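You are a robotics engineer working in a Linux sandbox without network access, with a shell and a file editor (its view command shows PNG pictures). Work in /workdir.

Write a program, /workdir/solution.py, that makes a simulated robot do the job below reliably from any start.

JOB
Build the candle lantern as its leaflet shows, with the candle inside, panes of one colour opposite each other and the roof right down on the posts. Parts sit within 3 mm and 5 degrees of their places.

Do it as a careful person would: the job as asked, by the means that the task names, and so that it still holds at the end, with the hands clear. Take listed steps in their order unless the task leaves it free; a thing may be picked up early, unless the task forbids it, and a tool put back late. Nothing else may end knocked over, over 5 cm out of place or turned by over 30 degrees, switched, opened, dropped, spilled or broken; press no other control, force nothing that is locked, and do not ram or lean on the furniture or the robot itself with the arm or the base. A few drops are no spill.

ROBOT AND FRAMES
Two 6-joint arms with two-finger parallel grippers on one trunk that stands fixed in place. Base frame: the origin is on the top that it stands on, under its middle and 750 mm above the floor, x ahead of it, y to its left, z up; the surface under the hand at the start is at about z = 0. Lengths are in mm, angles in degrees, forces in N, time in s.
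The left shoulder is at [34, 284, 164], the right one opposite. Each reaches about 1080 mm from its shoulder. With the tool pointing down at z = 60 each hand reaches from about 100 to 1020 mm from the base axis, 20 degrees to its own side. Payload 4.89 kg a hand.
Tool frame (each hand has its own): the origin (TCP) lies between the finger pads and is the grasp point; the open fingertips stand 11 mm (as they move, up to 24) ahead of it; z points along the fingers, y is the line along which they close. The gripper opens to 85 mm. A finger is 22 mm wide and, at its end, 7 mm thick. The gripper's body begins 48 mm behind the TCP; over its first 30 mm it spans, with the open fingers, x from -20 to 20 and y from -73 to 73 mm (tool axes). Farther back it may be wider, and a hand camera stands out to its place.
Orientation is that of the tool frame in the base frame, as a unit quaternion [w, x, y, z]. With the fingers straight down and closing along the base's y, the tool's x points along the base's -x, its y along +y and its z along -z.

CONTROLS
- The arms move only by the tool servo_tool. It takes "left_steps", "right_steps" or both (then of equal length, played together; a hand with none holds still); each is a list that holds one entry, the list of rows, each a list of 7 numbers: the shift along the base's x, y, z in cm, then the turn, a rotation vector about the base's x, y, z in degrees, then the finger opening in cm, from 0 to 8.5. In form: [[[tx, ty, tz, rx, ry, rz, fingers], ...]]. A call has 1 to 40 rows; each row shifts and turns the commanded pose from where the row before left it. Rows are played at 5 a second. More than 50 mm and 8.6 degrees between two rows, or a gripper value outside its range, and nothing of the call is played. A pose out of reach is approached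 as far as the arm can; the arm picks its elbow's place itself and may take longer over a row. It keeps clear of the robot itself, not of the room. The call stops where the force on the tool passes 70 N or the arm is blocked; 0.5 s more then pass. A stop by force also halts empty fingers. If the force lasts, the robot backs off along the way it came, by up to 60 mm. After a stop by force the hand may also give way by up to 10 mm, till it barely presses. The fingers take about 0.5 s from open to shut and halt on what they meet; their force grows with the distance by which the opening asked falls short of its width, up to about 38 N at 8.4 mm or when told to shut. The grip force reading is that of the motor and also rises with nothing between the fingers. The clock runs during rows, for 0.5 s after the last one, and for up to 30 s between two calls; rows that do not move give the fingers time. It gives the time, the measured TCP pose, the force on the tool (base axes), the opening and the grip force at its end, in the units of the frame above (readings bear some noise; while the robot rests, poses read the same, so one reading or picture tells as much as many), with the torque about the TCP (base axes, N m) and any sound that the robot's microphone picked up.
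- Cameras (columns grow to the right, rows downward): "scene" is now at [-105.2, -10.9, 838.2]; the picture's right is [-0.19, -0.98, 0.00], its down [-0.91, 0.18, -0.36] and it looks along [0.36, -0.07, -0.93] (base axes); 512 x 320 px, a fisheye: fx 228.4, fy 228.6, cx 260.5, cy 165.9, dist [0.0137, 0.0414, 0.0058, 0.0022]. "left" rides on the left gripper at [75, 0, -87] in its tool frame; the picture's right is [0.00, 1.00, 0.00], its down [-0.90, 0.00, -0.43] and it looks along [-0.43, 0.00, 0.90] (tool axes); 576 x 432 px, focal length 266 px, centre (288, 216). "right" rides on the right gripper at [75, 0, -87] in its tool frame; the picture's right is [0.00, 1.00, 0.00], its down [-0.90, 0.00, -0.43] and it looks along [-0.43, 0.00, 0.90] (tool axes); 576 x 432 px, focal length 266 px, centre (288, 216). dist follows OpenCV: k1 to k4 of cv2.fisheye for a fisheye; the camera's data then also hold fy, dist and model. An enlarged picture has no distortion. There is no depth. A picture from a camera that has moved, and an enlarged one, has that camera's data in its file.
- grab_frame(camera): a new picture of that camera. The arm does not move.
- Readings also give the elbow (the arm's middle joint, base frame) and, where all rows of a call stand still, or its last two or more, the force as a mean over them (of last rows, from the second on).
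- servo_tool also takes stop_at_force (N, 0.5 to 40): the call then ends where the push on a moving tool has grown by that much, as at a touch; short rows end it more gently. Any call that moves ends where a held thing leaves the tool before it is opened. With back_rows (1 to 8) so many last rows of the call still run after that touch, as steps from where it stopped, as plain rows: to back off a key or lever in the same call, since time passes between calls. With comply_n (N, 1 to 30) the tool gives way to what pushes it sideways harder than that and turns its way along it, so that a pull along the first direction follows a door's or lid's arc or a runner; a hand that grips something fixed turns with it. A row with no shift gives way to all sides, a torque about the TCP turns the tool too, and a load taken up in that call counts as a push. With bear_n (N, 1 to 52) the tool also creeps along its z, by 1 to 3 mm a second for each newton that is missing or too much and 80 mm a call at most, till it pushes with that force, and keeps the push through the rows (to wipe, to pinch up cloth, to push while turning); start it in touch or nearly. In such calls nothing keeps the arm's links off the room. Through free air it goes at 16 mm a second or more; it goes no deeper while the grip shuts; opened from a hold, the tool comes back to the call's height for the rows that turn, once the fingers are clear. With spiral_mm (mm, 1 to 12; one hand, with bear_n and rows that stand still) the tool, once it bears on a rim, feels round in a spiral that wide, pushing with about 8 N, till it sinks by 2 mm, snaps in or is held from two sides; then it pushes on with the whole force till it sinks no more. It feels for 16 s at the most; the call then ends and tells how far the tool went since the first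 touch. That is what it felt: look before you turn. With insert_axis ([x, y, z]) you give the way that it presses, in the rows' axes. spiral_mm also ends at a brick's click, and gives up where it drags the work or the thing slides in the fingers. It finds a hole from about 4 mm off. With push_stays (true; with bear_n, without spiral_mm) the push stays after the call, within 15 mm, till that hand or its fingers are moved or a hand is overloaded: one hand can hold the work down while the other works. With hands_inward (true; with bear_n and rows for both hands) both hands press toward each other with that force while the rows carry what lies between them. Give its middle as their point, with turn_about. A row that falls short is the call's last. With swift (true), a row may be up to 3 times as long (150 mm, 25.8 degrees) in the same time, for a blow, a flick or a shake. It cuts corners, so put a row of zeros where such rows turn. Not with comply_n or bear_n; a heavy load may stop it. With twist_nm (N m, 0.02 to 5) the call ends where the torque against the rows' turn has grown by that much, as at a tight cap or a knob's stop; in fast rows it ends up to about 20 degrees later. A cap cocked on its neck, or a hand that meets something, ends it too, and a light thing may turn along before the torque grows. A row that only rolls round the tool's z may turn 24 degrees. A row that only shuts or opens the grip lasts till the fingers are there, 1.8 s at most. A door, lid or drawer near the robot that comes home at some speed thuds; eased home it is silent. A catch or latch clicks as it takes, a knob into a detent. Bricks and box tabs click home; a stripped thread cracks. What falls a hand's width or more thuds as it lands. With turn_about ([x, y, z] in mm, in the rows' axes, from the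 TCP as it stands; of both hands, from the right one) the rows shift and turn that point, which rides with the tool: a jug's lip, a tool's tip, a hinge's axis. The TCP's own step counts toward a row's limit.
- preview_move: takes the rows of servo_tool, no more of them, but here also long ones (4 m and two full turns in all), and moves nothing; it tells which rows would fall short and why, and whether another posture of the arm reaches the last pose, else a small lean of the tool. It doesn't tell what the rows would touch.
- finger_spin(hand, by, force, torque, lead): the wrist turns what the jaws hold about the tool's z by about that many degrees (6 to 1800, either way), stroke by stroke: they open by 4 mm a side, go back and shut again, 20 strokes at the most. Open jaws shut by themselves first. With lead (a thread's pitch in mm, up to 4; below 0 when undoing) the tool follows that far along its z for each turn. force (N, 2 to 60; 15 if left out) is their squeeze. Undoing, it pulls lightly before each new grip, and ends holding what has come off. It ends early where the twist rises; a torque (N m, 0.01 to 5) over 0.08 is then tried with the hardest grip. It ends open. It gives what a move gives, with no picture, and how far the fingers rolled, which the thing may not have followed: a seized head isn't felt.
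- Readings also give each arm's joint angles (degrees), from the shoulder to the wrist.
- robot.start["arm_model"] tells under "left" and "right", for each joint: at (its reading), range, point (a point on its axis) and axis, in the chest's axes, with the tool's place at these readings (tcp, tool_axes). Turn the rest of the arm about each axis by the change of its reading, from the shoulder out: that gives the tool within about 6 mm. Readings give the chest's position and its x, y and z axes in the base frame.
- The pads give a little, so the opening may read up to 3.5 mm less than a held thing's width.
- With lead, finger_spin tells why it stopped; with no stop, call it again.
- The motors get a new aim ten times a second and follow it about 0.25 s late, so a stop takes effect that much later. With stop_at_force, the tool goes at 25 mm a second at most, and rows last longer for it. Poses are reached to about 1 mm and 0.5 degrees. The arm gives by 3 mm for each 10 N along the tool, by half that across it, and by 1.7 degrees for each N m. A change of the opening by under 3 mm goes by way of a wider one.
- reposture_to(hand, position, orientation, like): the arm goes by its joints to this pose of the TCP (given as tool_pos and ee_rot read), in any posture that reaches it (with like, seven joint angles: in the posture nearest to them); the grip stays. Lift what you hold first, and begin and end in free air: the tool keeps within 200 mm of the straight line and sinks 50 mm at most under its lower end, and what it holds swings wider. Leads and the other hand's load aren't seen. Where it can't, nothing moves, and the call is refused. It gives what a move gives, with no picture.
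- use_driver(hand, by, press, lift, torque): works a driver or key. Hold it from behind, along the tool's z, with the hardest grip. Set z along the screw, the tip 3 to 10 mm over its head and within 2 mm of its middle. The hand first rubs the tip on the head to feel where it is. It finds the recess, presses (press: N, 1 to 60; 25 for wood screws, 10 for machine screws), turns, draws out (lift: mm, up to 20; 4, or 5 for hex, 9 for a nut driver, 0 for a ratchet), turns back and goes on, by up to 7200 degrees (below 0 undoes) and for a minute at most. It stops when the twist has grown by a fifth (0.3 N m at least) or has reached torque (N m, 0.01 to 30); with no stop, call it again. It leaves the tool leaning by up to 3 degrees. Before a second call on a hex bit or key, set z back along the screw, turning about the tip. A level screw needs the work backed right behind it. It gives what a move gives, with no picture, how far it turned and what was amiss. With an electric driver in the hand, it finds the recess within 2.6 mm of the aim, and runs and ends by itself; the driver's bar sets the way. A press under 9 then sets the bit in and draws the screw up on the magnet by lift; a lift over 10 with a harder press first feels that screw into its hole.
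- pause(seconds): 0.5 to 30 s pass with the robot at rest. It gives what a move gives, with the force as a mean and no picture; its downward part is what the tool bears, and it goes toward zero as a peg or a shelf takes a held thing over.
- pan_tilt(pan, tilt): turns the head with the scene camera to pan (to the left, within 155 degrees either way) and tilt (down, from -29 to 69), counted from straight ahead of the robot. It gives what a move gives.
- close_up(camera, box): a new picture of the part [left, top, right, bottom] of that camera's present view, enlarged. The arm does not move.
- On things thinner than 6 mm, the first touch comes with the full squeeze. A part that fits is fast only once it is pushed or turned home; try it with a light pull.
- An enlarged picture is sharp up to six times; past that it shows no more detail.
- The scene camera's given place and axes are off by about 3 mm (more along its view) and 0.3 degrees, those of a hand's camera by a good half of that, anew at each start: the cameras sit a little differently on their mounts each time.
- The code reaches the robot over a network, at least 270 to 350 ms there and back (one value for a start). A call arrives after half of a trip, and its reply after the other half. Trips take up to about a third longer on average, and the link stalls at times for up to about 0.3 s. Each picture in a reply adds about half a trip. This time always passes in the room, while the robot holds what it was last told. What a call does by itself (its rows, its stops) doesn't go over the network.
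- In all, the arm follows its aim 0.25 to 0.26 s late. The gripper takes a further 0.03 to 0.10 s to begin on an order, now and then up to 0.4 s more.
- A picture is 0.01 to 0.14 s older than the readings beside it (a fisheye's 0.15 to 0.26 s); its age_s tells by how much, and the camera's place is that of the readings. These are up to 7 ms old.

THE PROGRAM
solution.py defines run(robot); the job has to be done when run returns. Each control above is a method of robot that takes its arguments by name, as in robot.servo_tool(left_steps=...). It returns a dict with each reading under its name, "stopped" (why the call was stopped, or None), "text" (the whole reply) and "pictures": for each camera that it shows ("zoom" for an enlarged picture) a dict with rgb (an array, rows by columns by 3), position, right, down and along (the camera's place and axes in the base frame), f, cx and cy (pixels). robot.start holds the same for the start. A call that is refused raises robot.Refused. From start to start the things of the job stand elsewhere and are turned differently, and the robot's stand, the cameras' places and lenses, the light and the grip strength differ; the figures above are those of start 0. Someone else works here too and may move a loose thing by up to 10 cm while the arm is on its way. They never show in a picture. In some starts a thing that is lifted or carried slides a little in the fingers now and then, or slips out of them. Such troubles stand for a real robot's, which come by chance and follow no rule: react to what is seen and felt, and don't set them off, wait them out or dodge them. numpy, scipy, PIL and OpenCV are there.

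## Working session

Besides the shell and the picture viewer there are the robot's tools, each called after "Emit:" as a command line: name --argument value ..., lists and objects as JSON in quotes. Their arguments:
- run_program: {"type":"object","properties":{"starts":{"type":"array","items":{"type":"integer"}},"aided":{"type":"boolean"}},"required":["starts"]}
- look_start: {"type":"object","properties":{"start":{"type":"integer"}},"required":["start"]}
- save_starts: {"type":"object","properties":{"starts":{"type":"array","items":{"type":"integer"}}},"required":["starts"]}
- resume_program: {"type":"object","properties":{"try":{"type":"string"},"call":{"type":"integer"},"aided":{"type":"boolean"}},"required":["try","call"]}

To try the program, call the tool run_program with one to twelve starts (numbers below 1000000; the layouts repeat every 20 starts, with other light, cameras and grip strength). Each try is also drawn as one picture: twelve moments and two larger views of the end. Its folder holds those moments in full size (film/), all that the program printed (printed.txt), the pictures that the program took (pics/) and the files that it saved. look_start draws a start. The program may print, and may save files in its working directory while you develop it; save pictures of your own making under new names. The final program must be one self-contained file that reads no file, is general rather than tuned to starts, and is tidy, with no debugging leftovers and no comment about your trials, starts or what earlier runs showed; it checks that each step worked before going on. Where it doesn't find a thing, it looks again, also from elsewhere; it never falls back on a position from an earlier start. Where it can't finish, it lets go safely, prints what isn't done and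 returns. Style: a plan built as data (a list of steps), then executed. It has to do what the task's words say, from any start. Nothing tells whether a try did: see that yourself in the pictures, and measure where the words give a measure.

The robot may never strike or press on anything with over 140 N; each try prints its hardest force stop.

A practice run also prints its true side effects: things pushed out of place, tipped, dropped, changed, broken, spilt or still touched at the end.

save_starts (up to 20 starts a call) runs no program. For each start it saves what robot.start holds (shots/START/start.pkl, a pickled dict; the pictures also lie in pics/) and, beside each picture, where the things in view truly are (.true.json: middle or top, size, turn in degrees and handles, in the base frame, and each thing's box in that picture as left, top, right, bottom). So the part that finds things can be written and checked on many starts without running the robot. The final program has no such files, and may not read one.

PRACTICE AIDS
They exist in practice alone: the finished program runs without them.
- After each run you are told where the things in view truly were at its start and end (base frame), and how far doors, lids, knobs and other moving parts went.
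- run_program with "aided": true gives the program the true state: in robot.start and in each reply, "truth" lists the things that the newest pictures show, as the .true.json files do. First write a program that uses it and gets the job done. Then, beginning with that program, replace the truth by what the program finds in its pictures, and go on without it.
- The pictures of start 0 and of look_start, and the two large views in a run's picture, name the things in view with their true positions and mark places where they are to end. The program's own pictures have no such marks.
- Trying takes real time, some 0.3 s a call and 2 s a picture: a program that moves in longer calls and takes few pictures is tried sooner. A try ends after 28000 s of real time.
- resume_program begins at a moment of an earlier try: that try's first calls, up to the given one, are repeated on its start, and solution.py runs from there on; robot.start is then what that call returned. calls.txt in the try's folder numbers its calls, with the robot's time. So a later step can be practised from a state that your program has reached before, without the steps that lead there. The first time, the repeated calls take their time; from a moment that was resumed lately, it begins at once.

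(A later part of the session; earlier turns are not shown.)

```bash
cd /workdir; cat src/a_geom.py src/b_kit.py src/c_edges.py
```

```text
import heapq
import itertools
from dataclasses import dataclass, field

import cv2
import numpy as np
from scipy.optimize import least_squares
from scipy.spatial import ConvexHull
from scipy.spatial.transform import Rotation

# ---------------------------------------------------------------- frames (mm, degrees)

X, Y, Z = np.eye(3)
DOWN = np.diag([-1.0, 1.0, -1.0])


class Trouble(Exception):
    """A step did not go as it should; it may be tried again."""


def turn(vector):
    """Rotation matrix of a rotation vector."""
    return cv2.Rodrigues(np.radians(np.array(vector, float)))[0]


def turn_vector(matrix):
    return Rotation.from_matrix(matrix).as_rotvec(degrees=True)


def wrap(angle, period=360.0):
    return (angle + period / 2) % period - period / 2


def length(vector):
    return np.linalg.norm(vector, axis=-1)


def unit(vector):
    return vector / np.maximum(length(vector), 1e-9)[..., None]


class Pose:
    """A place p and axes R (as columns)."""

    def __init__(self, p=(0, 0, 0), R=np.eye(3)):
        self.p, self.R = np.array(p, float), np.array(R, float)

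    def __call__(self, points):
        return np.asarray(points, float) @ self.R.T + self.p

    def __mul__(self, other):
        return Pose(self(other.p), self.R @ other.R)

    def inverse(self):
        back = np.linalg.inv(self.R)
        return Pose(-back @ self.p, back)

    def shifted(self, by):
        return Pose(self.p + by, self.R)

    def at_height(self, z):
        return Pose([self.p[0], self.p[1], z], self.R)

    def nudged(self, step):
        """The pose after a shift and a turn (six numbers) in its own axes."""
        return self * Pose(step[:3], turn(step[3:]))

    @property
    def yaw(self):
        return np.degrees(np.arctan2(self.R[1, 0] - self.R[0, 1], self.R[0, 0] + self.R[1, 1]))

    @property
    def tilt(self):
        return np.degrees(np.arccos(np.clip(self.R[2, 2], -1, 1)))


def upright(x, y, z=0.0, yaw=0.0):
    return Pose([x, y, z], turn(Z * yaw))


def angle_between(a, b):
    return np.degrees(np.arccos(np.clip(((a.R * b.R).sum() - 1) / 2, -1, 1)))


def hand_pose(p, yaw, lean=0.0, roll=0.0):
    """Fingers down, turned by yaw, then leaning about the closing line (camera up if positive)."""
    return Pose(p, turn(Z * yaw) @ turn(Y * lean) @ turn(X * roll) @ DOWN)


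def hand_angles(pose):
    """Yaw, lean and roll."""
    R = pose.R @ DOWN
    return np.degrees([np.arctan2(R[1, 0], R[0, 0]), np.arcsin(np.clip(-R[2, 0], -1, 1)), np.arctan2(R[2, 1], R[2, 2])])

# ---------------------------------------------------------------- the kit

QUARTERS = [upright(0, 0, 0, yaw) for yaw in (0, 90, 180, 270)]
BLOCK_SOCKETS = [quarter * upright(30, 30, 9) for quarter in QUARTERS]
RACK_SLOTS = [upright(0, y, 8) for y in (-72, -24, 24, 72)]
RECESS = upright(0, 0, 23)
BASE_SOCKETS = [quarter * upright(40, 40, 9) for quarter in QUARTERS]
GROOVES = [quarter * upright(0, 40, 28) for quarter in QUARTERS]
POST_TOPS = upright(0, 0, 120)


def rectangle(long, wide, z, at=(0, 0)):
    return [(at[0] + i * long / 2, at[1] + j * wide / 2, z) for i, j in ((1, 1), (-1, 1), (-1, -1), (1, -1))]


def circle(diameter, z):
    return [(diameter / 2 * np.cos(a), diameter / 2 * np.sin(a), z) for a in np.radians(range(0, 360, 15))]


class Solid:
    """A convex piece of one stuff, given by rings of corners."""

    def __init__(self, stuff, *rings):
        self.stuff, self.corners = stuff, np.vstack(rings).astype(float)
        self.planes = np.unique(ConvexHull(self.corners).equations.round(4), axis=0)


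def box(stuff, long, wide, low, high, at=(0, 0)):
    return Solid(stuff, rectangle(long, wide, low, at), rectangle(long, wide, high, at))


@dataclass(eq=False)
class Kind:
    """A sort of thing. Its origin is the middle of its foot."""
    name: str
    size: tuple
    symmetry: int               # it looks the same after a turn by this angle
    solids: list = ()
    signs: dict = None          # for each tint, points of it that show the tint ("no ..." for those that don't)
    grip_height: float = 0      # of the grasp point above the foot
    width: float = 0            # between the fingers
    opening: float = 0          # of the fingers round it
    depth: float = 0            # how far a part travels inside its seat in the lantern, or in this holder
    rises: tuple = (0,)         # by how much higher it may be gripped

    def balls(self):
        """Rows of x, y, z and radius, in its own axes, that about fill it."""
        size = np.array(self.size, float)
        radius = max(10, size.min() / 2)
        lines = [np.linspace(-half, half, 1 + int(np.ceil(half / radius)))
                 for half in np.maximum(size / 2 - radius * 0.7, 0)]
        return np.array([[x, y, z + size[2] / 2, radius] for x, y, z in itertools.product(*lines)])


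def border(long, wide, z):
    """Points along the sides of a rectangle."""
    return [(i * long / 2, j * wide / 2, z) for k in (-0.7, 0, 0.7) for i, j in ((k, 1), (k, -1), (1, k), (-1, k))]


BASE = Kind("base", (116, 116, 28), 90,
            [box("slate", 116, 116, 0, 27.4)] + [box("hole", 13.8, 13.8, 27.4, 27.5, seat.p) for seat in BASE_SOCKETS],
            {"slate": border(104, 104, 28), "no slate": border(140, 140, 28), "spot": rectangle(80, 80, 28)})
BLOCK = Kind("post block", (104, 104, 28), 90,
             [box("wood", 104, 104, 0, 27.6)] + [box("hole", 13.8, 13.8, 27.6, 27.7, seat.p) for seat in BLOCK_SOCKETS],
             {"wood": border(92, 92, 28), "no wood": border(128, 128, 28)}, depth=19)
RACK = Kind("pane rack", (92, 192, 26), 180,
            [box("wood", 92, 192, 0, 25.7)] + [box("hole", 72, 4.4, 25.7, 25.8, seat.p) for seat in RACK_SLOTS],
            {"wood": border(80, 180, 28) + border(80, 90, 28), "no wood": border(116, 216, 28)}, depth=18)
CANDLE = Kind("candle", (40, 40, 55), 30, [Solid("wax", circle(40, 0), circle(40, 54.5))],
              {"wax": circle(28, 55)[::3], "no wax": circle(60, 55)[::3]},
              grip_height=38, width=40, opening=62, depth=5)
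POST = Kind("post", (18, 18, 119), 90,
            [box("dark", 12.5, 12.5, 0, 19), box("dark", 8, 8, 19, 119)]
            + [Solid("dark", *(rectangle(side, side, z, quarter([5.5, 5.5, 0])) for side, z in
                               ((7, 19), (7, 115), (4, 119)))) for quarter in QUARTERS],
            {"dark": [(0, 0, 46), (0, 0, 101)]}, grip_height=100, width=18, opening=36, depth=19)
PANE = Kind("pane", (70, 3, 96), 180, [box("glass", 70, 3, 0, 96)], {},
            grip_height=84, width=3, opening=20, depth=100, rises=(0, 15))
ROOF = Kind("roof", (107, 107, 64), 90,
            [Solid("copper", rectangle(106.5, 106.5, 0), rectangle(106.5, 106.5, 11), rectangle(30, 30, 40)),
             box("copper", 26, 26, 40, 64)],
            {"copper": border(90, 90, 14) + rectangle(50, 50, 28), "no copper": border(128, 128, 14)},
            grip_height=65, width=26, opening=50, depth=8)
SEATS = {(BLOCK, POST): BLOCK_SOCKETS, (RACK, PANE): RACK_SLOTS, (BASE, CANDLE): [RECESS], (BASE, POST): BASE_SOCKETS,
         (BASE, PANE): GROOVES, (BASE, ROOF): [POST_TOPS]}


@dataclass(eq=False)
class Thing:
    kind: Kind
    place: Pose = None          # in the axes of what carries it; None until it is found
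    on: object = None           # another thing or an arm; None for the table
    colour: str = ""

    @property
    def found(self):
        return self.place is not None and getattr(self.on, "found", True)

    @property
    def pose(self):
        return self.on.pose * self.place if self.on else self.place

    @property
    def middle(self):
        return self.pose(Z * self.kind.size[2] / 2)

    @property
    def corners(self):
        long, wide, high = self.kind.size
        return self.pose(rectangle(long, wide, 0) + rectangle(long, wide, high))

    def distance(self, points):
        """From the box round the thing."""
        beyond = np.abs((points - self.middle) @ self.pose.R) - np.array(self.kind.size) / 2
        return length(np.maximum(beyond, 0)) + np.minimum(beyond.max(-1), 0)


# ---------------------------------------------------------------- measuring by outlines

CAMERA_MOUNT = Pose([75, 0, -88], turn(-25.47 * Y) @ turn(90 * Z))
MOUNT_DOUBT = np.array([2, 2, 2, 0.25, 0.25, 0.25])
WIDE_OPEN = 85.0
BRIGHT, WARM, RED = np.array([[1 / 3, 1 / 3, 1 / 3], [1, 0, -1], [1, -1, 0]])
# For each stuff: the mix of log colours that steps up by 1 or more at its outline, except against these.
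CUES = {"dark": (-BRIGHT / 0.25, ("hole", "hand")),
        "hole": (-BRIGHT / 0.2, ("dark", "hand")),
        "wood": (WARM / 0.25, ("dark", "hole", "amber", "copper")),
        "copper": ((WARM + RED) / 0.6, ("amber",)),
        "wax": ((WARM + BRIGHT) / 0.25, ("wood", "amber", "copper")),
        "amber": (WARM / 0.2, ("copper",)),
        "blue": (-WARM / 0.2, ())}


def fingertip(opening):
    return 24 - 13 * (opening / WIDE_OPEN) ** 2


def gripper(opening):
    """The gripper's shape, in the tool's axes."""
    half, tip = opening / 2, fingertip(opening)
    finger = [(22, half, half + 7.5, tip), (23, half, half + 19, tip - 38)]
    links = [(39, half + 1, half + 16, tip - 44), (40, 6, 20, -82), (26, half + 18, half + 37, tip - 52),
             (26, 40, 62, -90)]
    solids = [Solid("hand", *(rectangle(wide, outer - inner, z, (0, side * (inner + outer) / 2))
                              for wide, inner, outer, z in rings)) for side in (1, -1) for rings in (finger, links)]
    return Kind("gripper", (40, 146, 100), 180, solids + [box("hand", 75, 80, -140, -78)])


class View:
    """A picture and the camera that took it."""

    def __init__(self, picture, arm=None):
        self.logs = np.log(picture["rgb"].astype(np.float32) + 15)
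        self.size = np.array(self.logs.shape[1::-1])
        self.f, self.centre = picture["f"], np.array([picture["cx"], picture["cy"]]) - 0.5
        self.camera = Pose(picture["position"], np.transpose([picture[axis] for axis in ("right", "down", "along")]))
        self.hand, self.slopes = [], {}
        if arm:
            self.tool, self.camera = arm.pose, arm.pose * arm.mount
            self.hand = [Thing(gripper(arm.width), arm.pose)]

    def project(self, points, camera=None):
        local = (camera or self.camera).inverse()(points)
        return local[..., :2] / np.maximum(local[..., 2:], 1) * self.f + self.centre

    def shows(self, pixels, margin=4):
        return ((pixels > margin) & (pixels < self.size - 1 - margin)).all(-1)

    def cast(self, pixels, things):
        """The distance and the stuff of what is seen at each pixel."""
        rays = unit(np.column_stack([(pixels - self.centre) / self.f, np.ones(len(pixels))])) @ self.camera.R.T
        distances, stuffs = [np.full(len(pixels), 1e4)], ["table"]
        for thing in things + self.hand:
            pose = thing.pose
            eye, local = pose.inverse()(self.camera.p), rays @ pose.R
            for solid in thing.kind.solids:
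                facing = solid.planes[:, :3] @ local.T + 1e-12
                reach = -(solid.planes[:, :3] @ eye + solid.planes[:, 3])[:, None] / facing
                enter, leave = np.where(facing < 0, reach, 0).max(0), np.where(facing > 0, reach, 1e4).min(0)
                distances.append(np.where(enter < leave, enter, np.inf))
                stuffs.append(thing.colour or solid.stuff)
        return np.min(distances, 0), np.array(stuffs)[np.argmin(distances, 0)]

    def steps(self, edges, pixels, blur):
        """The step in each edge point's cue, into its solid, at these pixels (trial, point, 2)."""
        found = np.zeros(pixels.shape[:2])
        for stuff in set(edges.stuffs):
            if (stuff, blur) not in self.slopes:
                cue = cv2.GaussianBlur(self.logs @ CUES[stuff][0].astype(np.float32), (0, 0), blur)
                slopes = [cv2.Scharr(cue, -1, *order) for order in ((1, 0), (0, 1))]
                self.slopes[stuff, blur] = np.dstack(slopes) * np.float32(np.hypot(blur, 1.2) * 2.5 / 32)
            own = edges.stuffs == stuff
            slope = cv2.remap(self.slopes[stuff, blur], pixels[:, own].astype(np.float32), None, cv2.INTER_CUBIC)
            found[:, own] = -(slope * edges.normals[own]).sum(-1)
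        return found


class Edges:
    """Points of a thing's outline, and of what stands on it, that a view should show."""

    def __init__(self, view, things, subject, ends=False):
        """With ends: only the outline's upper and lower end in the picture, and each counts as much."""
        points, normals, stuffs = [np.zeros((0, 3))], [np.zeros((0, 2))], []
        for thing in [subject] + [thing for thing in things if thing.on is subject and thing.kind is POST]:
            for solid in thing.kind.solids:
                stuff, corners = thing.colour or solid.stuff, thing.pose(solid.corners)
                if stuff not in CUES or view.camera.inverse()(corners)[:, 2].min() < 20:
                    continue
                pixels = view.project(corners)
                hull = cv2.convexHull(pixels.astype(np.float32), returnPoints=False)[:, 0]
                for a, b in zip(hull, np.roll(hull, -1)):
                    along = pixels[b] - pixels[a]
                    count = int(min(length(along), 400) / (3 if ends else 5) + 0.75)
                    points.append(corners[a] + np.outer((np.arange(count) + 0.5) / max(count, 1), corners[b] - corners[a]))
                    normals.append(np.tile(unit(along)[::-1] * [1, -1], (count, 1)))
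                    stuffs += [stuff] * count
        points, normals, stuffs = np.vstack(points), np.vstack(normals), np.array(stuffs, str)
        pixels = view.project(points)
        (_, distance), (inside, outside) = (np.split(part, 2) for part in
                                            view.cast(np.vstack([pixels - normals, pixels + 3 * normals]), things))
        keep = view.shows(pixels) & (inside == stuffs) & (outside != stuffs)
        keep &= distance > length(points - view.camera.p) - 10
        for stuff, (_, rivals) in CUES.items():
            keep &= (stuffs != stuff) | ~np.isin(outside, rivals)
        if ends:
            keep &= np.abs(normals[:, 1]) > 0.7
        self.view, self.normals, self.stuffs = view, normals[keep], stuffs[keep]
        group = (self.normals[:, 1] > 0).astype(int) * ends
        self.shares = 1 / np.bincount(group, minlength=1)[group] / max(len(set(group)), 1)
        self.points = subject.pose.inverse()(points[keep])
        play = np.where(self.stuffs == "dark", 0.9, 0.4)        # the posts stand loosely in their sockets
        self.slack = np.maximum(1, play * view.f / length(points[keep] - view.camera.p))

    def match(self, pose, reach=3.0):
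        """Finds the picture's edge next to each point, and how clear it is."""
        offsets = np.arange(-reach, reach + 0.01, 0.2)
        pixels = self.view.project(pose(self.points)) + np.outer(offsets, self.slack)[..., None] * self.normals
        steps = self.view.steps(self, pixels, 1.0)
        self.found = pixels[steps.argmax(0), np.arange(len(self.points))]
        self.strengths = np.maximum(steps.max(0), 0) * (np.abs(offsets[steps.argmax(0)]) < reach - 0.1)
        self.weights = np.minimum(self.strengths, 1)

    def misses(self, pose, camera=None):
        return ((self.view.project(pose(self.points), camera) - self.found) * self.normals).sum(1) / self.slack


@dataclass
class Fit:
    pose: Pose
    support: float = 0          # the share of the outline that is where it should be
    contrast: float = 0         # the same, with each point counted by how stark its edge is
    edges: Edges = None


def fit(view, things, subject, spans, pivot=None, ends=False):
    """Lays a thing's outline on a view, by shifts and turns of up to spans in the pivot's axes."""
    kept, start = subject.place, subject.pose
    pivot = pivot or start
    axes = np.diag(np.array(spans, float))[np.nonzero(spans)]

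    def pose_at(shares):
        return pivot.nudged(shares @ axes) * pivot.inverse() * start

    shares, scales, stride = np.zeros(len(axes)), np.ones(len(axes)), np.inf
    while True:
        subject.place = kept * start.inverse() * pose_at(shares)
        edges = Edges(view, things, subject, ends)
        subject.place = kept
        if len(edges.points) < (2 if ends else 12):
            return Fit(start)
        if stride <= 1.5:
            break
        pixels = view.project(pose_at(shares)(edges.points))
        drifts = np.array([view.project(pose_at(shares + axis)(edges.points)) - pixels for axis in np.diag(scales)])
        reaches = np.maximum(length(drifts).max(1), 1)
        stride = max(1, (np.prod(2 * reaches) * max(len(pixels), 30) / 150000) ** (1 / len(axes)))
        counts = np.ceil(reaches / stride).astype(int)
        grid = np.array(list(itertools.product(*(np.linspace(-1, 1, 2 * count + 1) for count in counts))))
        steps = view.steps(edges, pixels + np.tensordot(grid, drifts, 1), max(1, round(0.5 * stride)))
        trials = shares + grid * scales
        scores = np.tanh(np.maximum(steps, -0.5) / 2.5) @ edges.shares - 0.08 * (trials ** 2).sum(1)
        shares = np.clip(trials[scores.argmax()], -2, 2)
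        scales *= np.minimum(1.3 / counts, 0.7)
    worth = np.sqrt(edges.shares * min(len(edges.shares), 4 if ends else 100))
    for reach in (3.0, 2.0):
        edges.match(pose_at(shares), reach)
        shares = least_squares(lambda x: np.append(edges.misses(pose_at(x)) * edges.weights * worth, x), shares,
                               bounds=(-2.5, 2.5), loss="soft_l1", f_scale=0.7, xtol=1e-3).x
    pose = pose_at(shares)
    shares = edges.shares * (np.abs(edges.misses(pose)) < 1.5)
    return Fit(pose, (edges.weights > 0.5) @ shares, np.tanh(edges.strengths / 2.5) @ shares, edges)


def adjust_mount(mount, fits):
    """The camera's place on the tool, and the pose of a thing on the table, from fits of it in several views."""
    def pose_at(x):
        return fits[0].pose.at_height(0).nudged([x[6], x[7], 0, 0, 0, x[8]])

    def misses(x):
        return np.concatenate([x[:6] / MOUNT_DOUBT * 2] + [
            edges.misses(pose_at(x), edges.view.tool * mount.nudged(x[:6])) * edges.weights
            for edges in (one.edges for one in fits)])

    x = least_squares(misses, least_squares(misses, np.zeros(9)).x, loss="soft_l1", f_scale=0.7).x
    return mount.nudged(x[:6]), pose_at(x)
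```

```bash
cd /workdir; cat src/d_arm.py src/e_room.py
```

```text
# ---------------------------------------------------------------- the arms

UPPER_ARM, FOREARM, WRIST_OFFSET, WRIST_LINK, HAND_LENGTH = 425, 392, 134, 100, 242
# Balls along each link (count, radius): column, shoulder, upper arm, elbow, forearm, three wrist links.
LINKS = [(3, 66), (3, 60), (8, 50), (4, 60), (10, 42), (4, 42), (4, 42), (5, 42)]
LINK_OF_BALL = np.repeat(np.arange(len(LINKS)), [count for count, _ in LINKS])
SHOULDER, UPPER, FORE, WRIST, HAND = 1, 2, 4, 6, 8


def hand_balls(opening):
    """Rows of x, y, z and radius in the tool's axes: fingers, body and camera."""
    half, tip = opening / 2, fingertip(opening)
    finger = [(x, half + 4 + k, tip - 5 - 14 * k, 5 + k) for k in range(3) for x in (-6, 6)]
    finger += [(0, half + 18, tip - 48, 13), (0, half / 2 + 40, -55, 15), (0, 48, -76, 19), (0, 18, -72, 24)]
    mirrored = [(x, -y, z, radius) for x, y, z, radius in finger]
    return np.array(finger + mirrored + [(80, 0, -98, 30), (48, 0, -108, 24)], float)


class Arm:
    """One arm: its readings, where its links are for a pose of the tool, and its moves."""

    def __init__(self, robot, name):
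        self.robot, self.name = robot, name
        self.side = 1 if name == "left" else -1
        self.foot = np.add(robot.start["chest position"], robot.start["arm_model"][name]["point"][0])
        self.read(robot.start)
        self.aim, self.opening = self.pose, WIDE_OPEN
        self.mount, self.calibrated = CAMERA_MOUNT, False

    def read(self, reply):
        w, *xyz = reply[f"{self.name}_ee_rot"]
        self.pose = Pose(reply[f"{self.name}_tool_pos"], Rotation.from_quat([*xyz, w]).as_matrix())
        self.force = np.array(reply.get(f"{self.name}_mean force", reply[f"{self.name}_force"]))
        self.width = reply[f"{self.name}_grip_width"]

    def bearing(self, wrist):
        """Heading (radians) and reach of the arm with its wrist at this offset from the foot."""
        reach = np.sqrt(np.maximum(wrist[..., 0] ** 2 + wrist[..., 1] ** 2 - WRIST_OFFSET ** 2, 1))
        return np.arctan2(wrist[..., 1], wrist[..., 0]) + self.side * np.arctan2(WRIST_OFFSET, reach), reach

    def balls(self, poses, carried):
        """Centres (pose, ball, 3), radii and links of balls that cover the arm, and which poses it can take."""
        p, R = np.array([pose.p for pose in poses]), np.array([pose.R for pose in poses])
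        along = R[:, :, 2]
        wrist = p - HAND_LENGTH * along - self.foot
        heading, reach = self.bearing(wrist)
        ahead = np.stack([np.cos(heading), np.sin(heading), 0 * heading], -1)
        inward = -self.side * np.cross(Z, ahead)
        link = unit(np.cross(along, np.cross(Z, ahead)))
        end = wrist - WRIST_LINK * link - WRIST_OFFSET * inward
        span = length(end)
        pitch = np.arctan2(end[:, 2], (end * ahead).sum(-1)) + np.arccos(
            np.clip((UPPER_ARM ** 2 + span ** 2 - FOREARM ** 2) / (2 * UPPER_ARM * span), -1, 1))
        elbow = UPPER_ARM * (np.cos(pitch)[:, None] * ahead + np.sin(pitch)[:, None] * Z)
        possible = ((reach > 50) & (span > 130) & (span < 800) & (np.abs(heading) < 2.8)
                    & ((R[:, :, 0] * link).sum(-1) < 0.96) & (np.abs((along * inward).sum(-1)) < 0.9))
        ends = [(0 * end - 100 * Z, 0 * end + 15 * Z), (60 * inward, 150 * inward),
                (138 * inward + elbow * 0.14, 138 * inward + elbow), (elbow + 147 * inward, elbow + 15 * inward),
                (elbow + 7 * inward, end + 7 * inward), (end + 7 * inward, end + WRIST_OFFSET * inward),
                (wrist - 115 * link, wrist + 10 * link), (wrist - 15 * along, wrist + 135 * along)]
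        links = [self.foot + np.linspace(a, b, count, axis=1) for (a, b), (count, _) in zip(ends, LINKS)]
        centres = np.concatenate(links + [p[:, None] + carried[:, :3] @ R.transpose(0, 2, 1)], 1)
        radii = np.append([LINKS[k][1] for k in LINK_OF_BALL], carried[:, 3])
        return centres, radii, np.append(LINK_OF_BALL, [HAND] * len(carried)), possible

    def stance(self, pose):
        """Heading, reach, height, and the hand's yaw (from the heading), lean and roll."""
        heading, reach = self.bearing(pose(-HAND_LENGTH * Z) - self.foot)
        yaw, lean, roll = hand_angles(pose)
        return np.array([np.degrees(heading), reach, pose.p[2], wrap(yaw - np.degrees(heading)), lean, roll])

    def pose_in(self, stance):
        heading, reach, height, yaw, lean, roll = stance
        wrist = upright(*self.foot, heading)([reach, -self.side * WRIST_OFFSET, 0])
        pose = hand_pose(wrist, heading + yaw, lean, roll)
        return Pose(pose(HAND_LENGTH * Z), pose.R).at_height(height)

    def path(self, start, way, step=40.0, swing=7.5):
        """Poses through the way: straight over short stretches, else swinging round the foot."""
        poses = []
        for goal in way:
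            first, last = self.stance(start), self.stance(goal)
            straight = length((goal.p - start.p)[:2]) < 80

            def between(share):
                pose = self.pose_in(first + share * (last - first))
                return Pose(start.p + share * (goal.p - start.p), pose.R) if straight else pose

            samples = [between(share) for share in np.linspace(0, 1, 7)]
            need = max(max(length(b.p - a.p) / step, angle_between(a, b) / swing)
                       for a, b in zip(samples, samples[1:]))
            count = max(1, int(np.ceil(6 * need)))
            poses += [between(k / count) for k in range(1, count)] + [goal]
            start = goal
        return poses

    def rows(self, poses):
        return [[float(value) for value in (*(b.p - a.p) / 10, *turn_vector(b.R @ a.R.T), self.opening / 10)]
                for a, b in zip([self.aim] + poses, poses)]

    def move(self, *way, step=40.0, rest=0, touch=None):
        """Goes the way. With touch (N) it tells whether it got through; any other stop is trouble."""
        poses = self.path(self.aim, way, step)
        poses += [poses[-1] if poses else self.aim] * rest
        options = {"stop_at_force": touch} if touch else {}
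        for first in range(0, len(poses), 40):
            stretch = poses[first:first + 40]
            reply = self.robot.servo_tool(**{f"{self.name}_steps": [self.rows(stretch)]}, **options)
            self.read(reply)
            if touch and "as much as was asked" in (reply["stopped"] or ""):
                played = self.path(self.aim, stretch, 0.5)
                self.aim = min(played, key=lambda pose: length(pose.p - self.pose.p))
                return False
            self.aim = stretch[-1]
            if reply["stopped"] or length(self.pose.p - self.aim.p) > 15:
                self.aim = self.pose
                raise Trouble(f"the {self.name} arm stopped short: {reply['stopped'] or 'out of reach'}")
        return True

    def settle(self, goal, step=40.0):
        """Goes to the goal and makes up for what the readings still lack."""
        self.move(goal, step=step, rest=3)
        for _ in range(2):
            if (length((self.pose([0 * Z, 90 * Z]) - goal([0 * Z, 90 * Z])) / [0.6, 0.6, 1.2]) < 1).all():
                break
            self.aim = self.pose
            self.move(goal, rest=2)

    def set_fingers(self, opening):
        self.opening = opening
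        self.move(rest=3)


# ---------------------------------------------------------------- room to move

CLUTTER_HEIGHT = 140        # whatever else is on the table may be this high
HALF_REACH = 540            # so much room is taken to be ahead of the robot
TRUNK = [Thing(Kind("trunk", (150, 60, 110), 180, [box("robot", 150, 60, 0, 110)]), upright(3, 0)),
         Thing(Kind("mast", (90, 40, 900), 180, [box("robot", 90, 40, 0, 300)]), upright(-65, 0))]
# Places for an idle arm: heading towards the other arm, reach, height.
RESTS = [(0, 400, 400), (-12, 400, 400), (-35, 400, 400), (0, 380, 620), (20, 380, 620), (40, 380, 620),
         (55, 330, 660)]


def least_gap(centres, radii, other_centres, other_radii):
    gaps = length(centres[:, :, None] - other_centres[:, None]) - radii[:, None] - other_radii
    return gaps.min((1, 2))


@dataclass(eq=False)
class Leg:
    """Poses of one arm that lie close together, as above a part and at it."""
    arm: Arm
    poses: list
    carried: np.ndarray
    cost: float = 0
    floor: float = CLUTTER_HEIGHT
    ignore: Thing = None
    note: object = None
    prices: list = None                             # for each rest of the other arm
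    accepted: dict = field(default_factory=dict)    # by the robot, for each rest asked about


class Room:
    """What is known to be free, and ways through it."""

    def __init__(self, robot):
        self.robot = robot
        self.arms = left, right = [Arm(robot, "left"), Arm(robot, "right")]
        self.base, block, rack = Thing(BASE), Thing(BLOCK), Thing(RACK)
        self.kit = [self.base, block, rack, Thing(CANDLE), Thing(ROOF)]
        self.kit += [Thing(POST, seat, block) for seat in BLOCK_SOCKETS] + [Thing(PANE, seat, rack) for seat in RACK_SLOTS]
        centres, radii = zip(*(arm.balls([arm.pose], hand_balls(arm.opening))[:2] for arm in self.arms))
        centres, radii = np.hstack(centres)[0], np.hstack(radii)
        self.front = max(HALF_REACH, (centres[:, 0] + radii).max())
        self.sides = [min(right.foot[1] - 120, (centres[:, 1] - radii).min() - 10),
                      max(left.foot[1] + 120, (centres[:, 1] + radii).max() + 10)]

    @property
    def things(self):
        return [thing for thing in self.kit if thing.found]

    def held(self, arm):
        return next((thing for thing in self.kit if thing.on is arm), None)

    def free_seats(self, kind):
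        """Pairs of a holder and an empty seat in it for this kind of part."""
        return [(holder, seat) for holder in self.things for seat in SEATS.get((holder.kind, kind), [])
                if all(length(thing.pose.p - holder.pose(seat.p)) > 1 for thing in self.things)]

    def nearest_foot(self, thing):
        """The level vector to the thing from the nearer of the arms' feet."""
        return min(((thing.pose.p - arm.foot) * [1, 1, 0] for arm in self.arms), key=length)

    def other(self, arm):
        return self.arms[arm is self.arms[0]]

    @staticmethod
    def rests(arm):
        return [arm.aim] + [arm.pose_in([-arm.side * heading, reach, z, 0, 0, 0]) for heading, reach, z in RESTS]

    def carried(self, arm):
        """Balls of the hand as it is now, with what it holds."""
        held = self.held(arm)
        return self.hand_with(held.kind, held.place) if held else hand_balls(arm.opening)

    @staticmethod
    def hand_with(kind, place):
        balls = kind.balls()
        return np.vstack([hand_balls(kind.width), np.column_stack([place(balls[:, :3]), balls[:, 3]])])

    def gaps(self, arm, poses, carried, floor=CLUTTER_HEIGHT, ignore=None):
        """For each pose the spare room (mm) to the surroundings, and that to the arm itself."""
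        centres, radii, link, possible = arm.balls(poses, carried)
        front = max([self.front] + [thing.pose.p[0] + 150 for thing in self.things if not thing.on])
        x, y, z = np.moveaxis(centres, -1, 0)
        gaps = [front - x, y - self.sides[0] - 8, self.sides[1] - y - 8,
                z - np.select([link <= UPPER, link <= WRIST], [-100, CLUTTER_HEIGHT], floor)]
        gaps += [part.distance(centres) - 8 for part in TRUNK]
        gaps += [thing.distance(centres) - np.where((link > SHOULDER) & (radii > 20), 8, 1)
                 for thing in self.things if thing is not ignore and not isinstance(thing.on, Arm)]
        own = [least_gap(centres[:, near], radii[near], centres[:, far], radii[far]) - spare for near, far, spare
               in ((link <= UPPER, link >= WRIST, 10), (link == FORE, link == HAND, 0))]
        return np.where(possible, (np.min(gaps, 0) - radii).min(1), -100), np.min(own, 0)

    def gaps_between(self, arm, poses, carried, other_pose):
        other = self.other(arm)
        return least_gap(*arm.balls(poses, carried)[:2], *other.balls([other_pose], self.carried(other))[:2]) - 5

    def route(self, arm, start, goal, carried, other_pose, ignore=None):
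        """A clear way from start to goal, or None. Ways that keep well off the robot come first."""
        def gaps(poses):
            outer, own = self.gaps(arm, poses, carried, ignore=ignore)
            return np.array([outer, np.minimum(own, self.gaps_between(arm, poses, carried, other_pose))])

        ends = gaps([start, goal])
        if ends[:, 1].min() < 0:
            return None
        needed = np.minimum(ends.min(1) - 1, [0, 30])
        first, last = arm.stance(start), arm.stance(goal)
        top = max(first[2], last[2])
        ways = itertools.chain(
            [[]], ([start.at_height(z), goal.at_height(z)] for z in (top, top + 60)),
            ([arm.pose_in([at[0], reach, max(top, 280) + rise, *(first[3:] + last[3:]) / 2]) for at in stops]
             for rise in (0, 150) for reach in (450, 380, 520) for stops in ([(first + last) / 2], [first, last])))
        tight = None
        for way in ways:
            spare = gaps(arm.path(start, way + [goal])).min(1)
            if (spare >= needed).all():
                return way + [goal]
            if tight is None and (spare >= np.minimum(needed, 0)).all():
                tight = way + [goal]
        return tight

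    def go_if_clear(self, arm, goal):
        way = self.route(arm, arm.aim, goal, self.carried(arm), self.other(arm).aim)
        return way is not None and arm.move(*way, rest=3)

    def travel(self, arm, goal):
        if not self.go_if_clear(arm, goal):
            raise Trouble(f"no clear way for the {arm.name} arm")

    def spread(self, heading, reach, z, lean):
        """Takes both arms to this stance, as far as there is a clear way."""
        goals = {arm: arm.pose_in([-arm.side * heading, reach, z, 0, lean, 0]) for arm in self.arms}
        for arm in self.arms * 2:
            if arm.aim is not goals[arm]:
                self.go_if_clear(arm, goals[arm])

    def make_way(self, arm, rest):
        """Sends the other arm to its rest; this one steps aside first if it has to."""
        other = self.other(arm)
        if rest is other.aim:
            return
        for aside in self.rests(arm):
            if self.route(other, other.aim, rest, self.carried(other), aside) and (
                    aside is arm.aim or self.route(arm, arm.aim, aside, self.carried(arm), other.aim)):
                if aside is not arm.aim:
                    self.travel(arm, aside)
                self.travel(other, rest)
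                return
        raise Trouble(f"the {other.name} arm cannot make way")

    def accepts(self, leg, rest):
        """Whether the robot itself finds the leg in reach, with the other arm at that rest."""
        arm, other = leg.arm, self.other(leg.arm)
        aside = self.rests(arm)[0 if rest is other.aim else 1]
        way = self.route(arm, aside, leg.poses[0], hand_balls(0), rest) or []
        first, second = arm.path(arm.aim, [aside], 300, 60), other.path(other.aim, [rest], 300, 60)
        third = arm.path(aside, way + leg.poses, 150, 45)
        rows = {f"{arm.name}_steps": [arm.rows(first + [aside] * len(second) + third)],
                f"{other.name}_steps": [other.rows([other.aim] * len(first) + second + [rest] * len(third))]}
        try:
            return "every row is in reach" in self.robot.preview_move(**rows)["text"]
        except self.robot.Refused:
            return False

    def choose(self, options):
        """Of these tuples of legs the cheapest that has room, and the rest for the other arm; or None."""
        rests = {arm: [pose for pose in self.rests(self.other(arm)) if pose is self.other(arm).aim
                       or self.gaps(self.other(arm), [pose], self.carried(self.other(arm)))[0][0] >= 0]
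                 for arm in self.arms}

        def prices(leg):
            if leg.prices is None:
                outer, own = np.min(self.gaps(leg.arm, leg.poses, leg.carried, leg.floor, leg.ignore), 1)
                leg.prices = np.full(len(rests[leg.arm]), np.inf)
                for k, rest in enumerate(rests[leg.arm] if min(outer, own) >= 0 else []):
                    spare = min(own, self.gaps_between(leg.arm, leg.poses, leg.carried, rest).min())
                    if spare >= 0:
                        leg.prices[k] = max(0, 40 - spare) + max(0, 4 - outer) + 1.5 * k
            return leg.prices

        def accepted(leg, k):
            if k not in leg.accepted:
                leg.accepted[k] = self.accepts(leg, rests[leg.arm][k])
            return leg.accepted[k]

        queue = [(sum(leg.cost for leg in legs), index, -1) for index, legs in enumerate(options)]
        heapq.heapify(queue)
        while queue:
            cost, index, k = heapq.heappop(queue)
            legs = options[index]
            arm = legs[0].arm
            if k < 0:
                if all(np.isfinite(prices(leg)).any() for leg in legs):
                    for k, price in enumerate(sum(prices(leg) for leg in legs)):
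                        if np.isfinite(price):
                            heapq.heappush(queue, (cost + price, index, k))
            elif all(accepted(leg, k) for leg in legs) and all(
                    self.route(arm, a.poses[-1], b.poses[0], b.carried, rests[arm][k], a.ignore)
                    for a, b in zip(legs, legs[1:])):
                return legs, rests[arm][k]
        return None
```

```bash
cd /workdir; cat src/f_chart.py; cat t30.py t31.py t28.py ed.py dev.py
```

```text
# ---------------------------------------------------------------- searching the table

CELL = 4.0
TABLE_X, TABLE_Y = np.arange(-160, 680, CELL), np.arange(-920, 760, CELL)


def ramp(values, none, full):
    return np.clip((values - none) / (full - none), 0, 1)


def tints(view):
    """For each tint, how well each pixel has it, against the picture's middling colour."""
    mixes = cv2.GaussianBlur(view.logs, (0, 0), 0.8) @ np.array([BRIGHT, WARM, RED], np.float32).T
    lit = mixes[::4, ::4][mixes[::4, ::4, 0] > np.log(60)]
    bright, warm, red = np.moveaxis(mixes - (np.median(lit, 0) if len(lit) else 0), -1, 0)
    patch = int(view.f * 45 / view.camera.p[2]) | 1
    around = cv2.blur(bright, (patch, patch))
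    level = cv2.resize(cv2.medianBlur(bright[::patch // 2, ::patch // 2].copy(), 5), bright.shape[::-1])
    return {"slate": ramp(warm, -0.07, -0.14) * ramp(warm, -0.45, -0.3),
            "spot": ramp(around - bright, 0.05, 0.4) * ramp(warm, 0.3, 0.1),
            "wood": ramp(warm, 0.15, 0.3) * ramp(red, 0.65, 0.45) * ramp(bright, -1.1, -0.7),
            "wax": ramp(bright - level, 0.05, 0.3) * ramp(np.abs(warm - 0.08), 0.3, 0.15),
            "dark": ramp(bright, -0.4, -0.9) * ramp(warm, 0.1, 0.3) * ramp(warm, 1.1, 0.9),
            "copper": ramp(red, 0.3, 0.55) * ramp(warm, 0.7, 1.0),
            "amber": ramp(warm, 0.2, 0.6), "blue": ramp(warm, -0.15, -0.4), "bright": bright, "warm": warm}


class Chart:
    """Views laid on level planes over the table, to find things roughly."""

    def __init__(self):
        self.views, self.layers = [], {}

    def add(self, view, arms, held=()):
        """Takes in the view, but for the parts of it that show the robot and what it holds."""
        clear = np.ones(view.size[::-1], np.float32)
        for thing in TRUNK + view.hand + [thing for thing in held if view.camera.inverse()(thing.corners)[:, 2].min() > 5]:
            for solid in thing.kind.solids:
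                pixels = np.clip(view.project(thing.pose(solid.corners)), -5000, 5000)
                cv2.fillConvexPoly(clear, cv2.convexHull(pixels.astype(np.int32)), 0)
        for arm in arms:
            centres, radii, link, _ = arm.balls([arm.pose], hand_balls(arm.width))
            depths = view.camera.inverse()(centres[0])[:, 2]
            for pixel, radius, depth in zip(view.project(centres[0]), radii, depths):
                if depth > 180:
                    cv2.circle(clear, tuple(pixel.astype(int)), int(view.f * (radius + 5) / depth), 0, -1)
        self.views.append((view, tints(view), clear))
        self.layers = {}

    def layer(self, tint, z):
        """The mean of the tint on the plane at that height, and by how many views each cell is seen."""
        if (tint, z) not in self.layers:
            total, count = np.zeros((2, len(TABLE_X), len(TABLE_Y)), np.float32)
            for view, shades, clear in self.views:
                lens = np.array([[view.f, 0, view.centre[0]], [0, view.f, view.centre[1]], [0, 0, 1]])
                corner = np.array([TABLE_X[0], TABLE_Y[0], z]) - view.camera.p
                warp = lens @ view.camera.R.T @ np.column_stack([CELL * Y, CELL * X, corner])
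                shade, seen = (cv2.warpPerspective(image, warp, total.shape[::-1], flags=cv2.INTER_LINEAR
                                                   | cv2.WARP_INVERSE_MAP) for image in (shades[tint] * clear, clear))
                total, count = total + shade, count + seen
            self.layers[tint, z] = (total + 0.03) / (count + 0.1), count
        return self.layers[tint, z]

    def places(self, signs, yaws, within=None, count=3):
        """The likeliest poses, with their scores, of something with these signs; within a range of a point."""
        logs = {}
        for name, points in signs.items():
            for z in {round(point[2]) for point in points}:
                shown = self.layer(name.split()[-1], z)[0]
                logs[name, z] = np.log(0.1 + 0.9 * (1 - shown if name.startswith("no ") else shown))
        best, best_yaw = np.zeros((2, len(TABLE_X), len(TABLE_Y)), np.float32)
        for yaw in yaws:
            score = np.exp(sum(np.roll(logs[name, round(z)], (-round(x / CELL), -round(y / CELL)), (0, 1)) / len(points)
                               for name, points in signs.items() for x, y, z in upright(0, 0, 0, yaw)(points)) / len(signs))
            best_yaw[score > best], best = yaw, np.maximum(score, best)
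        cells = np.dstack(np.meshgrid(TABLE_X, TABLE_Y, indexing="ij"))
        best[(cells[..., 0] < -30) | (cells[..., 0] > 600)] = 0
        if within:
            best[length(cells - within[0][:2]) > within[1]] = 0
        best, found = cv2.GaussianBlur(best, (0, 0), 0.6), []
        for _ in range(count):
            peak = np.unravel_index(best.argmax(), best.shape)
            found.append((upright(*cells[peak], 0, best_yaw[peak]), best[peak]))
            best[length(cells - cells[peak]) < 45] = 0
        return found

    def open_to(self, start, side):
        """How far the table is seen to go on from y = start to that side, up to the crease at a wall."""
        bright, count = self.layer("bright", 0)
        band = (TABLE_X > 100) & (TABLE_X < 400)
        level = np.ma.median(np.ma.array(bright, mask=count < 0.5)[band], axis=0).filled(np.nan)
        crease = np.minimum(np.roll(level, 6), np.roll(level, -6)) - level
        ends = TABLE_Y[~(crease < 0.3) & ((TABLE_Y - start) * side > 0)]
        return min(ends, key=abs, default=start)

    def warmth(self, pane):
        """The middling warmth of a pane's colour, over all views of its face."""
        points = pane.pose([(x, 0, z) for x in (-24, -8, 8, 24) for z in (30, 45, 60, 75, 88)])
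        values = []
        for view, shades, clear in self.views:
            pixels = view.project(points)
            u, v = pixels[view.shows(pixels)].round().astype(int).T
            face = abs(unit(pane.middle - view.camera.p) @ pane.pose.R[:, 1])
            values += list(shades["warm"][v, u][clear[v, u] > 0]) * int(face * 10)
        return np.median(values) if values else np.nan


def signs_of(subject, things):
    """The signs of a thing together with those of what stands on it."""
    riders, signs = [thing for thing in things if thing.on is subject], {}
    for name, points in subject.kind.signs.items():
        for point in points:
            if all(length((rider.place.p - point)[:2]) > 8 for rider in riders):
                signs.setdefault(name, []).append(point)
    for rider in riders:
        for name, points in rider.kind.signs.items():
            signs.setdefault(name, []).extend(rider.place(points))
    return signs


exec(open('dev.py').read())
import sys
R=sorted(glob.glob('runs/023_*')+glob.glob('runs/019_start110')+glob.glob('runs/019_start117'))[int(sys.argv[1])::2]
res=[]
for r in R:
    for l in load(r):
        if l['tag'] not in('lift','put'): continue
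        T=things_of(l); part=[t for t in T if t.held][0]; v=view2(l)
        c=[u for u in l['truth'] if TN.get(u['name']) is part.kind]
        if not c: continue
        u=min(c,key=lambda u:length(u['centre']-part.middle)); true=((u['centre']-part.middle)@v.tool.R)[2]
        kept=part.place; row={}
        for ends in (True,):
            if not ends and part.kind is PANE: row[ends]=row[True]; continue
            F=[]
            for s in range(0,31,6):
                part.place=kept.shifted(v.tool.R[:,2]*s); f=fit(v,T,part,[0,0,3.5,0,0,0],v.tool,ends=ends)
                F.append((((f.pose.p-kept.p)@v.tool.R)[2],float(f.support),float(f.contrast)))
            part.place=kept; row[ends]=F
        res.append((l['run'][-3:],l['i'],l['tag'],part.kind.name,part.colour,true,row))
pickle.dump(res,open(f'/tmp/slide{sys.argv[1]}.pkl','wb'))
import pickle,numpy as np
res=sum((pickle.load(open(f'/tmp/slide{k}.pkl','rb')) for k in(0,1)),[])
D={}
for run,i,tag,kind,col,true,row in res:
    F=row[True]; sc=[c-0.004*max(s,0) for s,_,c in F]; k=int(np.argmax(sc)); s,sup,n=F[k]
    wrong=[x for x,f in zip(sc,F) if abs(f[0]-true)>5]; margin=sc[k]-max(wrong,default=0)
    D.setdefault(kind+col,[]).append((s-true,sup,margin))
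    if (abs(s-true)>3.2 or sup<.46 or margin<.1): print(run,i,tag,kind,col,round(true,1),[(round(float(a)),round(b,1),round(c,2)) for a,b,c in F])
for k,v in D.items(): v=np.array(v); print(' ==',k,len(v),np.percentile(v[:,0],[0,5,50,95,100]).round(1),np.percentile(v[:,1],[0,5,50]).round(2),np.percentile(v[:,2],[0,5,50]).round(2))
import glob,re,numpy as np,sys
for f in sorted(glob.glob(f'runs/{sys.argv[1]}_*/notes.txt')):
    out=[];n=0;lo={}
    for line in open(f):
        if 'TAKE' in line: n+=1; k=0
        m=re.search(r't=(\d+)\]  slide(L?) (\w+) lean (\S+) true \[(.*?)\] tilt (\S+) fit \[(.*?)\] (\S+) used (\S+)',line)
        if m:
            k+=1; tr=np.array(m[5].split(),float)
            if abs(tr).max()>2.2 or float(m[9])>0 or float(m[8])<.46: out.append(f"#{n}.{k}{m[2]} {m[3]} {tr} t{m[6]} fit[{m[7]}] {m[8]} used {m[9]}")
        elif re.search('JAM|STOPP|Trace|Error|PRINT(?! The lantern is)',line): out.append(line.strip()[:140])
        m=re.search(r'track (\w+) +(\w+) \[(\S+), (\S+)\].*err \[(.*?)\]',line)
        if m:
            lo['tr']=min(lo.get('tr',1),max(float(m[3]),float(m[4]))); lo['te']=max(lo.get('te',0),np.hypot(*np.array(m[5].split(),float)[:2]).round(1))
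        m=re.search(r'confirm +(\w+) (\S+) (\S+)',line)
        if m and float(m[2])>.1: lo['cf']=min(lo.get('cf',1),float(m[2])); lo['cm']=max(lo.get('cm',0),float(m[3]))
        m=re.search(r'check (\w+) (\S+) \[(.*?)\] err \[(.*?)\]',line)
        if m:
            lo['ck']=min(lo.get('ck',1),float(m[2])); lo['cz']=max(lo.get('cz',0),float(m[3].split()[2]))
            if m[1]=='roof': lo['roof']=float(np.hypot(*np.array(m[4].split(),float)[:2]).round(1))
    print(f.split('/')[1][4:],n,' '.join(f'{k}={v}' for k,v in lo.items()),''.join('\n     '+o for o in out))
def sub(f,a,b,n=1):
    s=open(f).read(); assert a in s,(f,a); open(f,'w').write(s.replace(a,b,n))
import glob,time
for f in sorted(glob.glob('src/[a-i]_*.py')): exec(open(f).read())
from logs import *
KINDS={k.name:k for k in (BASE,BLOCK,RACK,CANDLE,POST,PANE,ROOF)}
TN={'lantern base':BASE,'post block':BLOCK,'pane block':RACK,'lantern candle':CANDLE,'lantern roof':ROOF,'lantern post':POST,'lantern pane':PANE}
def picof(l): return dict(l['pic'],rgb=rgb(l))
import types
def arm_of(l,mounts=None):
    if not l['hand']: return None
    return types.SimpleNamespace(pose=Pose(*l['tool']),width=l['width'],mount=(mounts or {}).get(l['hand'],CAMERA_MOUNT))
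def view_of(l,mounts=None): return View(picof(l),arm_of(l,mounts))
def things_of(l):
    out=[];by={}
    for name,col,p,R,on in l['things']:
        P=Pose(p,R); t=Thing(KINDS[name],P,None,col); t.held=on=='arm'
        if on in by: t.on=by[on]; t.place=by[on].pose.inverse()*P
        out.append(t); by.setdefault(name,t)
    return out
def truth_pose(l,kind,near):
    c=[t for t in l['truth'] if TN.get(t['name']) is kind]
    if not c: return None
    t=min(c,key=lambda t:length(np.array(t['centre'][:2])-near[:2]))
    return upright(*t['centre'][:2],t['foot_top_z'][0],t['yaw'])
def draw(l,f,gamma=.6):
    im=(255*(rgb(l)/255.)**gamma).astype(np.uint8); e=f.edges
    if e is None: return im
    m=e.misses(f.pose)
    for uv,w,d in zip(e.view.project(f.pose(e.points)),e.weights,m):
        cv2.circle(im,tuple(int(round(c)) for c in uv),1,(0,255,0) if w>.5 and abs(d)<1.5 else (255,0,255),-1)
    return im
def mounts_of(L,verbose=False):
    M={}
    for h in('left','right'):
        C=[l for l in L if l['tag']=='cal' and l['hand']==h]
        if not C: continue
        M[h]=CAMERA_MOUNT; T=things_of(C[0]); p0=T[0].pose
        for span in (8,2):
            F=[fit(view_of(l,M),T,T[0],[span,span,0,0,0,span*.6]) for l in C]
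            M[h],T[0].place=adjust_mount(CAMERA_MOUNT,F); d=CAMERA_MOUNT.inverse()*M[h]; p=T[0].place
        if verbose:
            print(L[0]['run'],h,np.round([f.support for f in F],2),np.round(d.p,1),np.round(turn_vector(d.R),2),'base',np.round(p.p-p0.p,2)[:2],round(p.yaw-p0.yaw,2),
                 [round(float(np.median(abs(f.edges.misses(p,f.edges.view.tool*M[h])))),2) for f in F])
    return M
import os
def all_mounts(redo=False):
    if redo or not os.path.exists('mounts.pkl'):
        pickle.dump({r:{h:(m.p,m.R) for h,m in mounts_of(load(r),True).items()} for r in RUNS},open('mounts.pkl','wb'))
    return {r:{h:Pose(*m) for h,m in M.items()} for r,M in pickle.load(open('mounts.pkl','rb')).items()}
def truth_things(L):
    d={}
    for l in L:
        for t in l['truth']: d.setdefault(t['name'],{})[tuple(t['centre'])]=t
    T={k:list(v.values()) for k,v in d.items()}; tp=lambda t: upright(*t['centre'][:2],0,t['yaw'])
    mean=lambda n: upright(*np.mean([t['centre'][:2] for t in T[n]],0),0,T[n][0]['yaw'])
    base=Thing(BASE,tp(T['lantern base'][0])); block=Thing(BLOCK,mean('lantern post'))
    rack=Thing(RACK,tp(T['pane block'][0]) if 'pane block' in T else mean('lantern pane'))
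    return [base,block,rack,Thing(CANDLE,tp(T['lantern candle'][0])),Thing(ROOF,tp(T['lantern roof'][0]))]+[Thing(POST,s,block) for s in BLOCK_SOCKETS]+[Thing(PANE,s,rack,c) for s,c in zip(RACK_SLOTS,('amber','blue','blue','amber'))]
ST=pickle.load(open('shots/0/start.pkl','rb'))
def arms_of(l):
    A=[Arm(types.SimpleNamespace(start=ST),n) for n in('left','right')]
    for a,p in zip(A,l['arms']): a.pose=Pose(*p); a.width=85
    return A
def chart_of(L,idx=(0,1,2)):
    c=Chart()
    for i in idx: c.add(view_of(L[i]),arms_of(L[i]))
    return c

def view2(l):
    a=l['hand'] and types.SimpleNamespace(pose=Pose(*l['tool']),width=l['width'],mount=Pose(*l['mount']))
    return View(picof(l),a)
```

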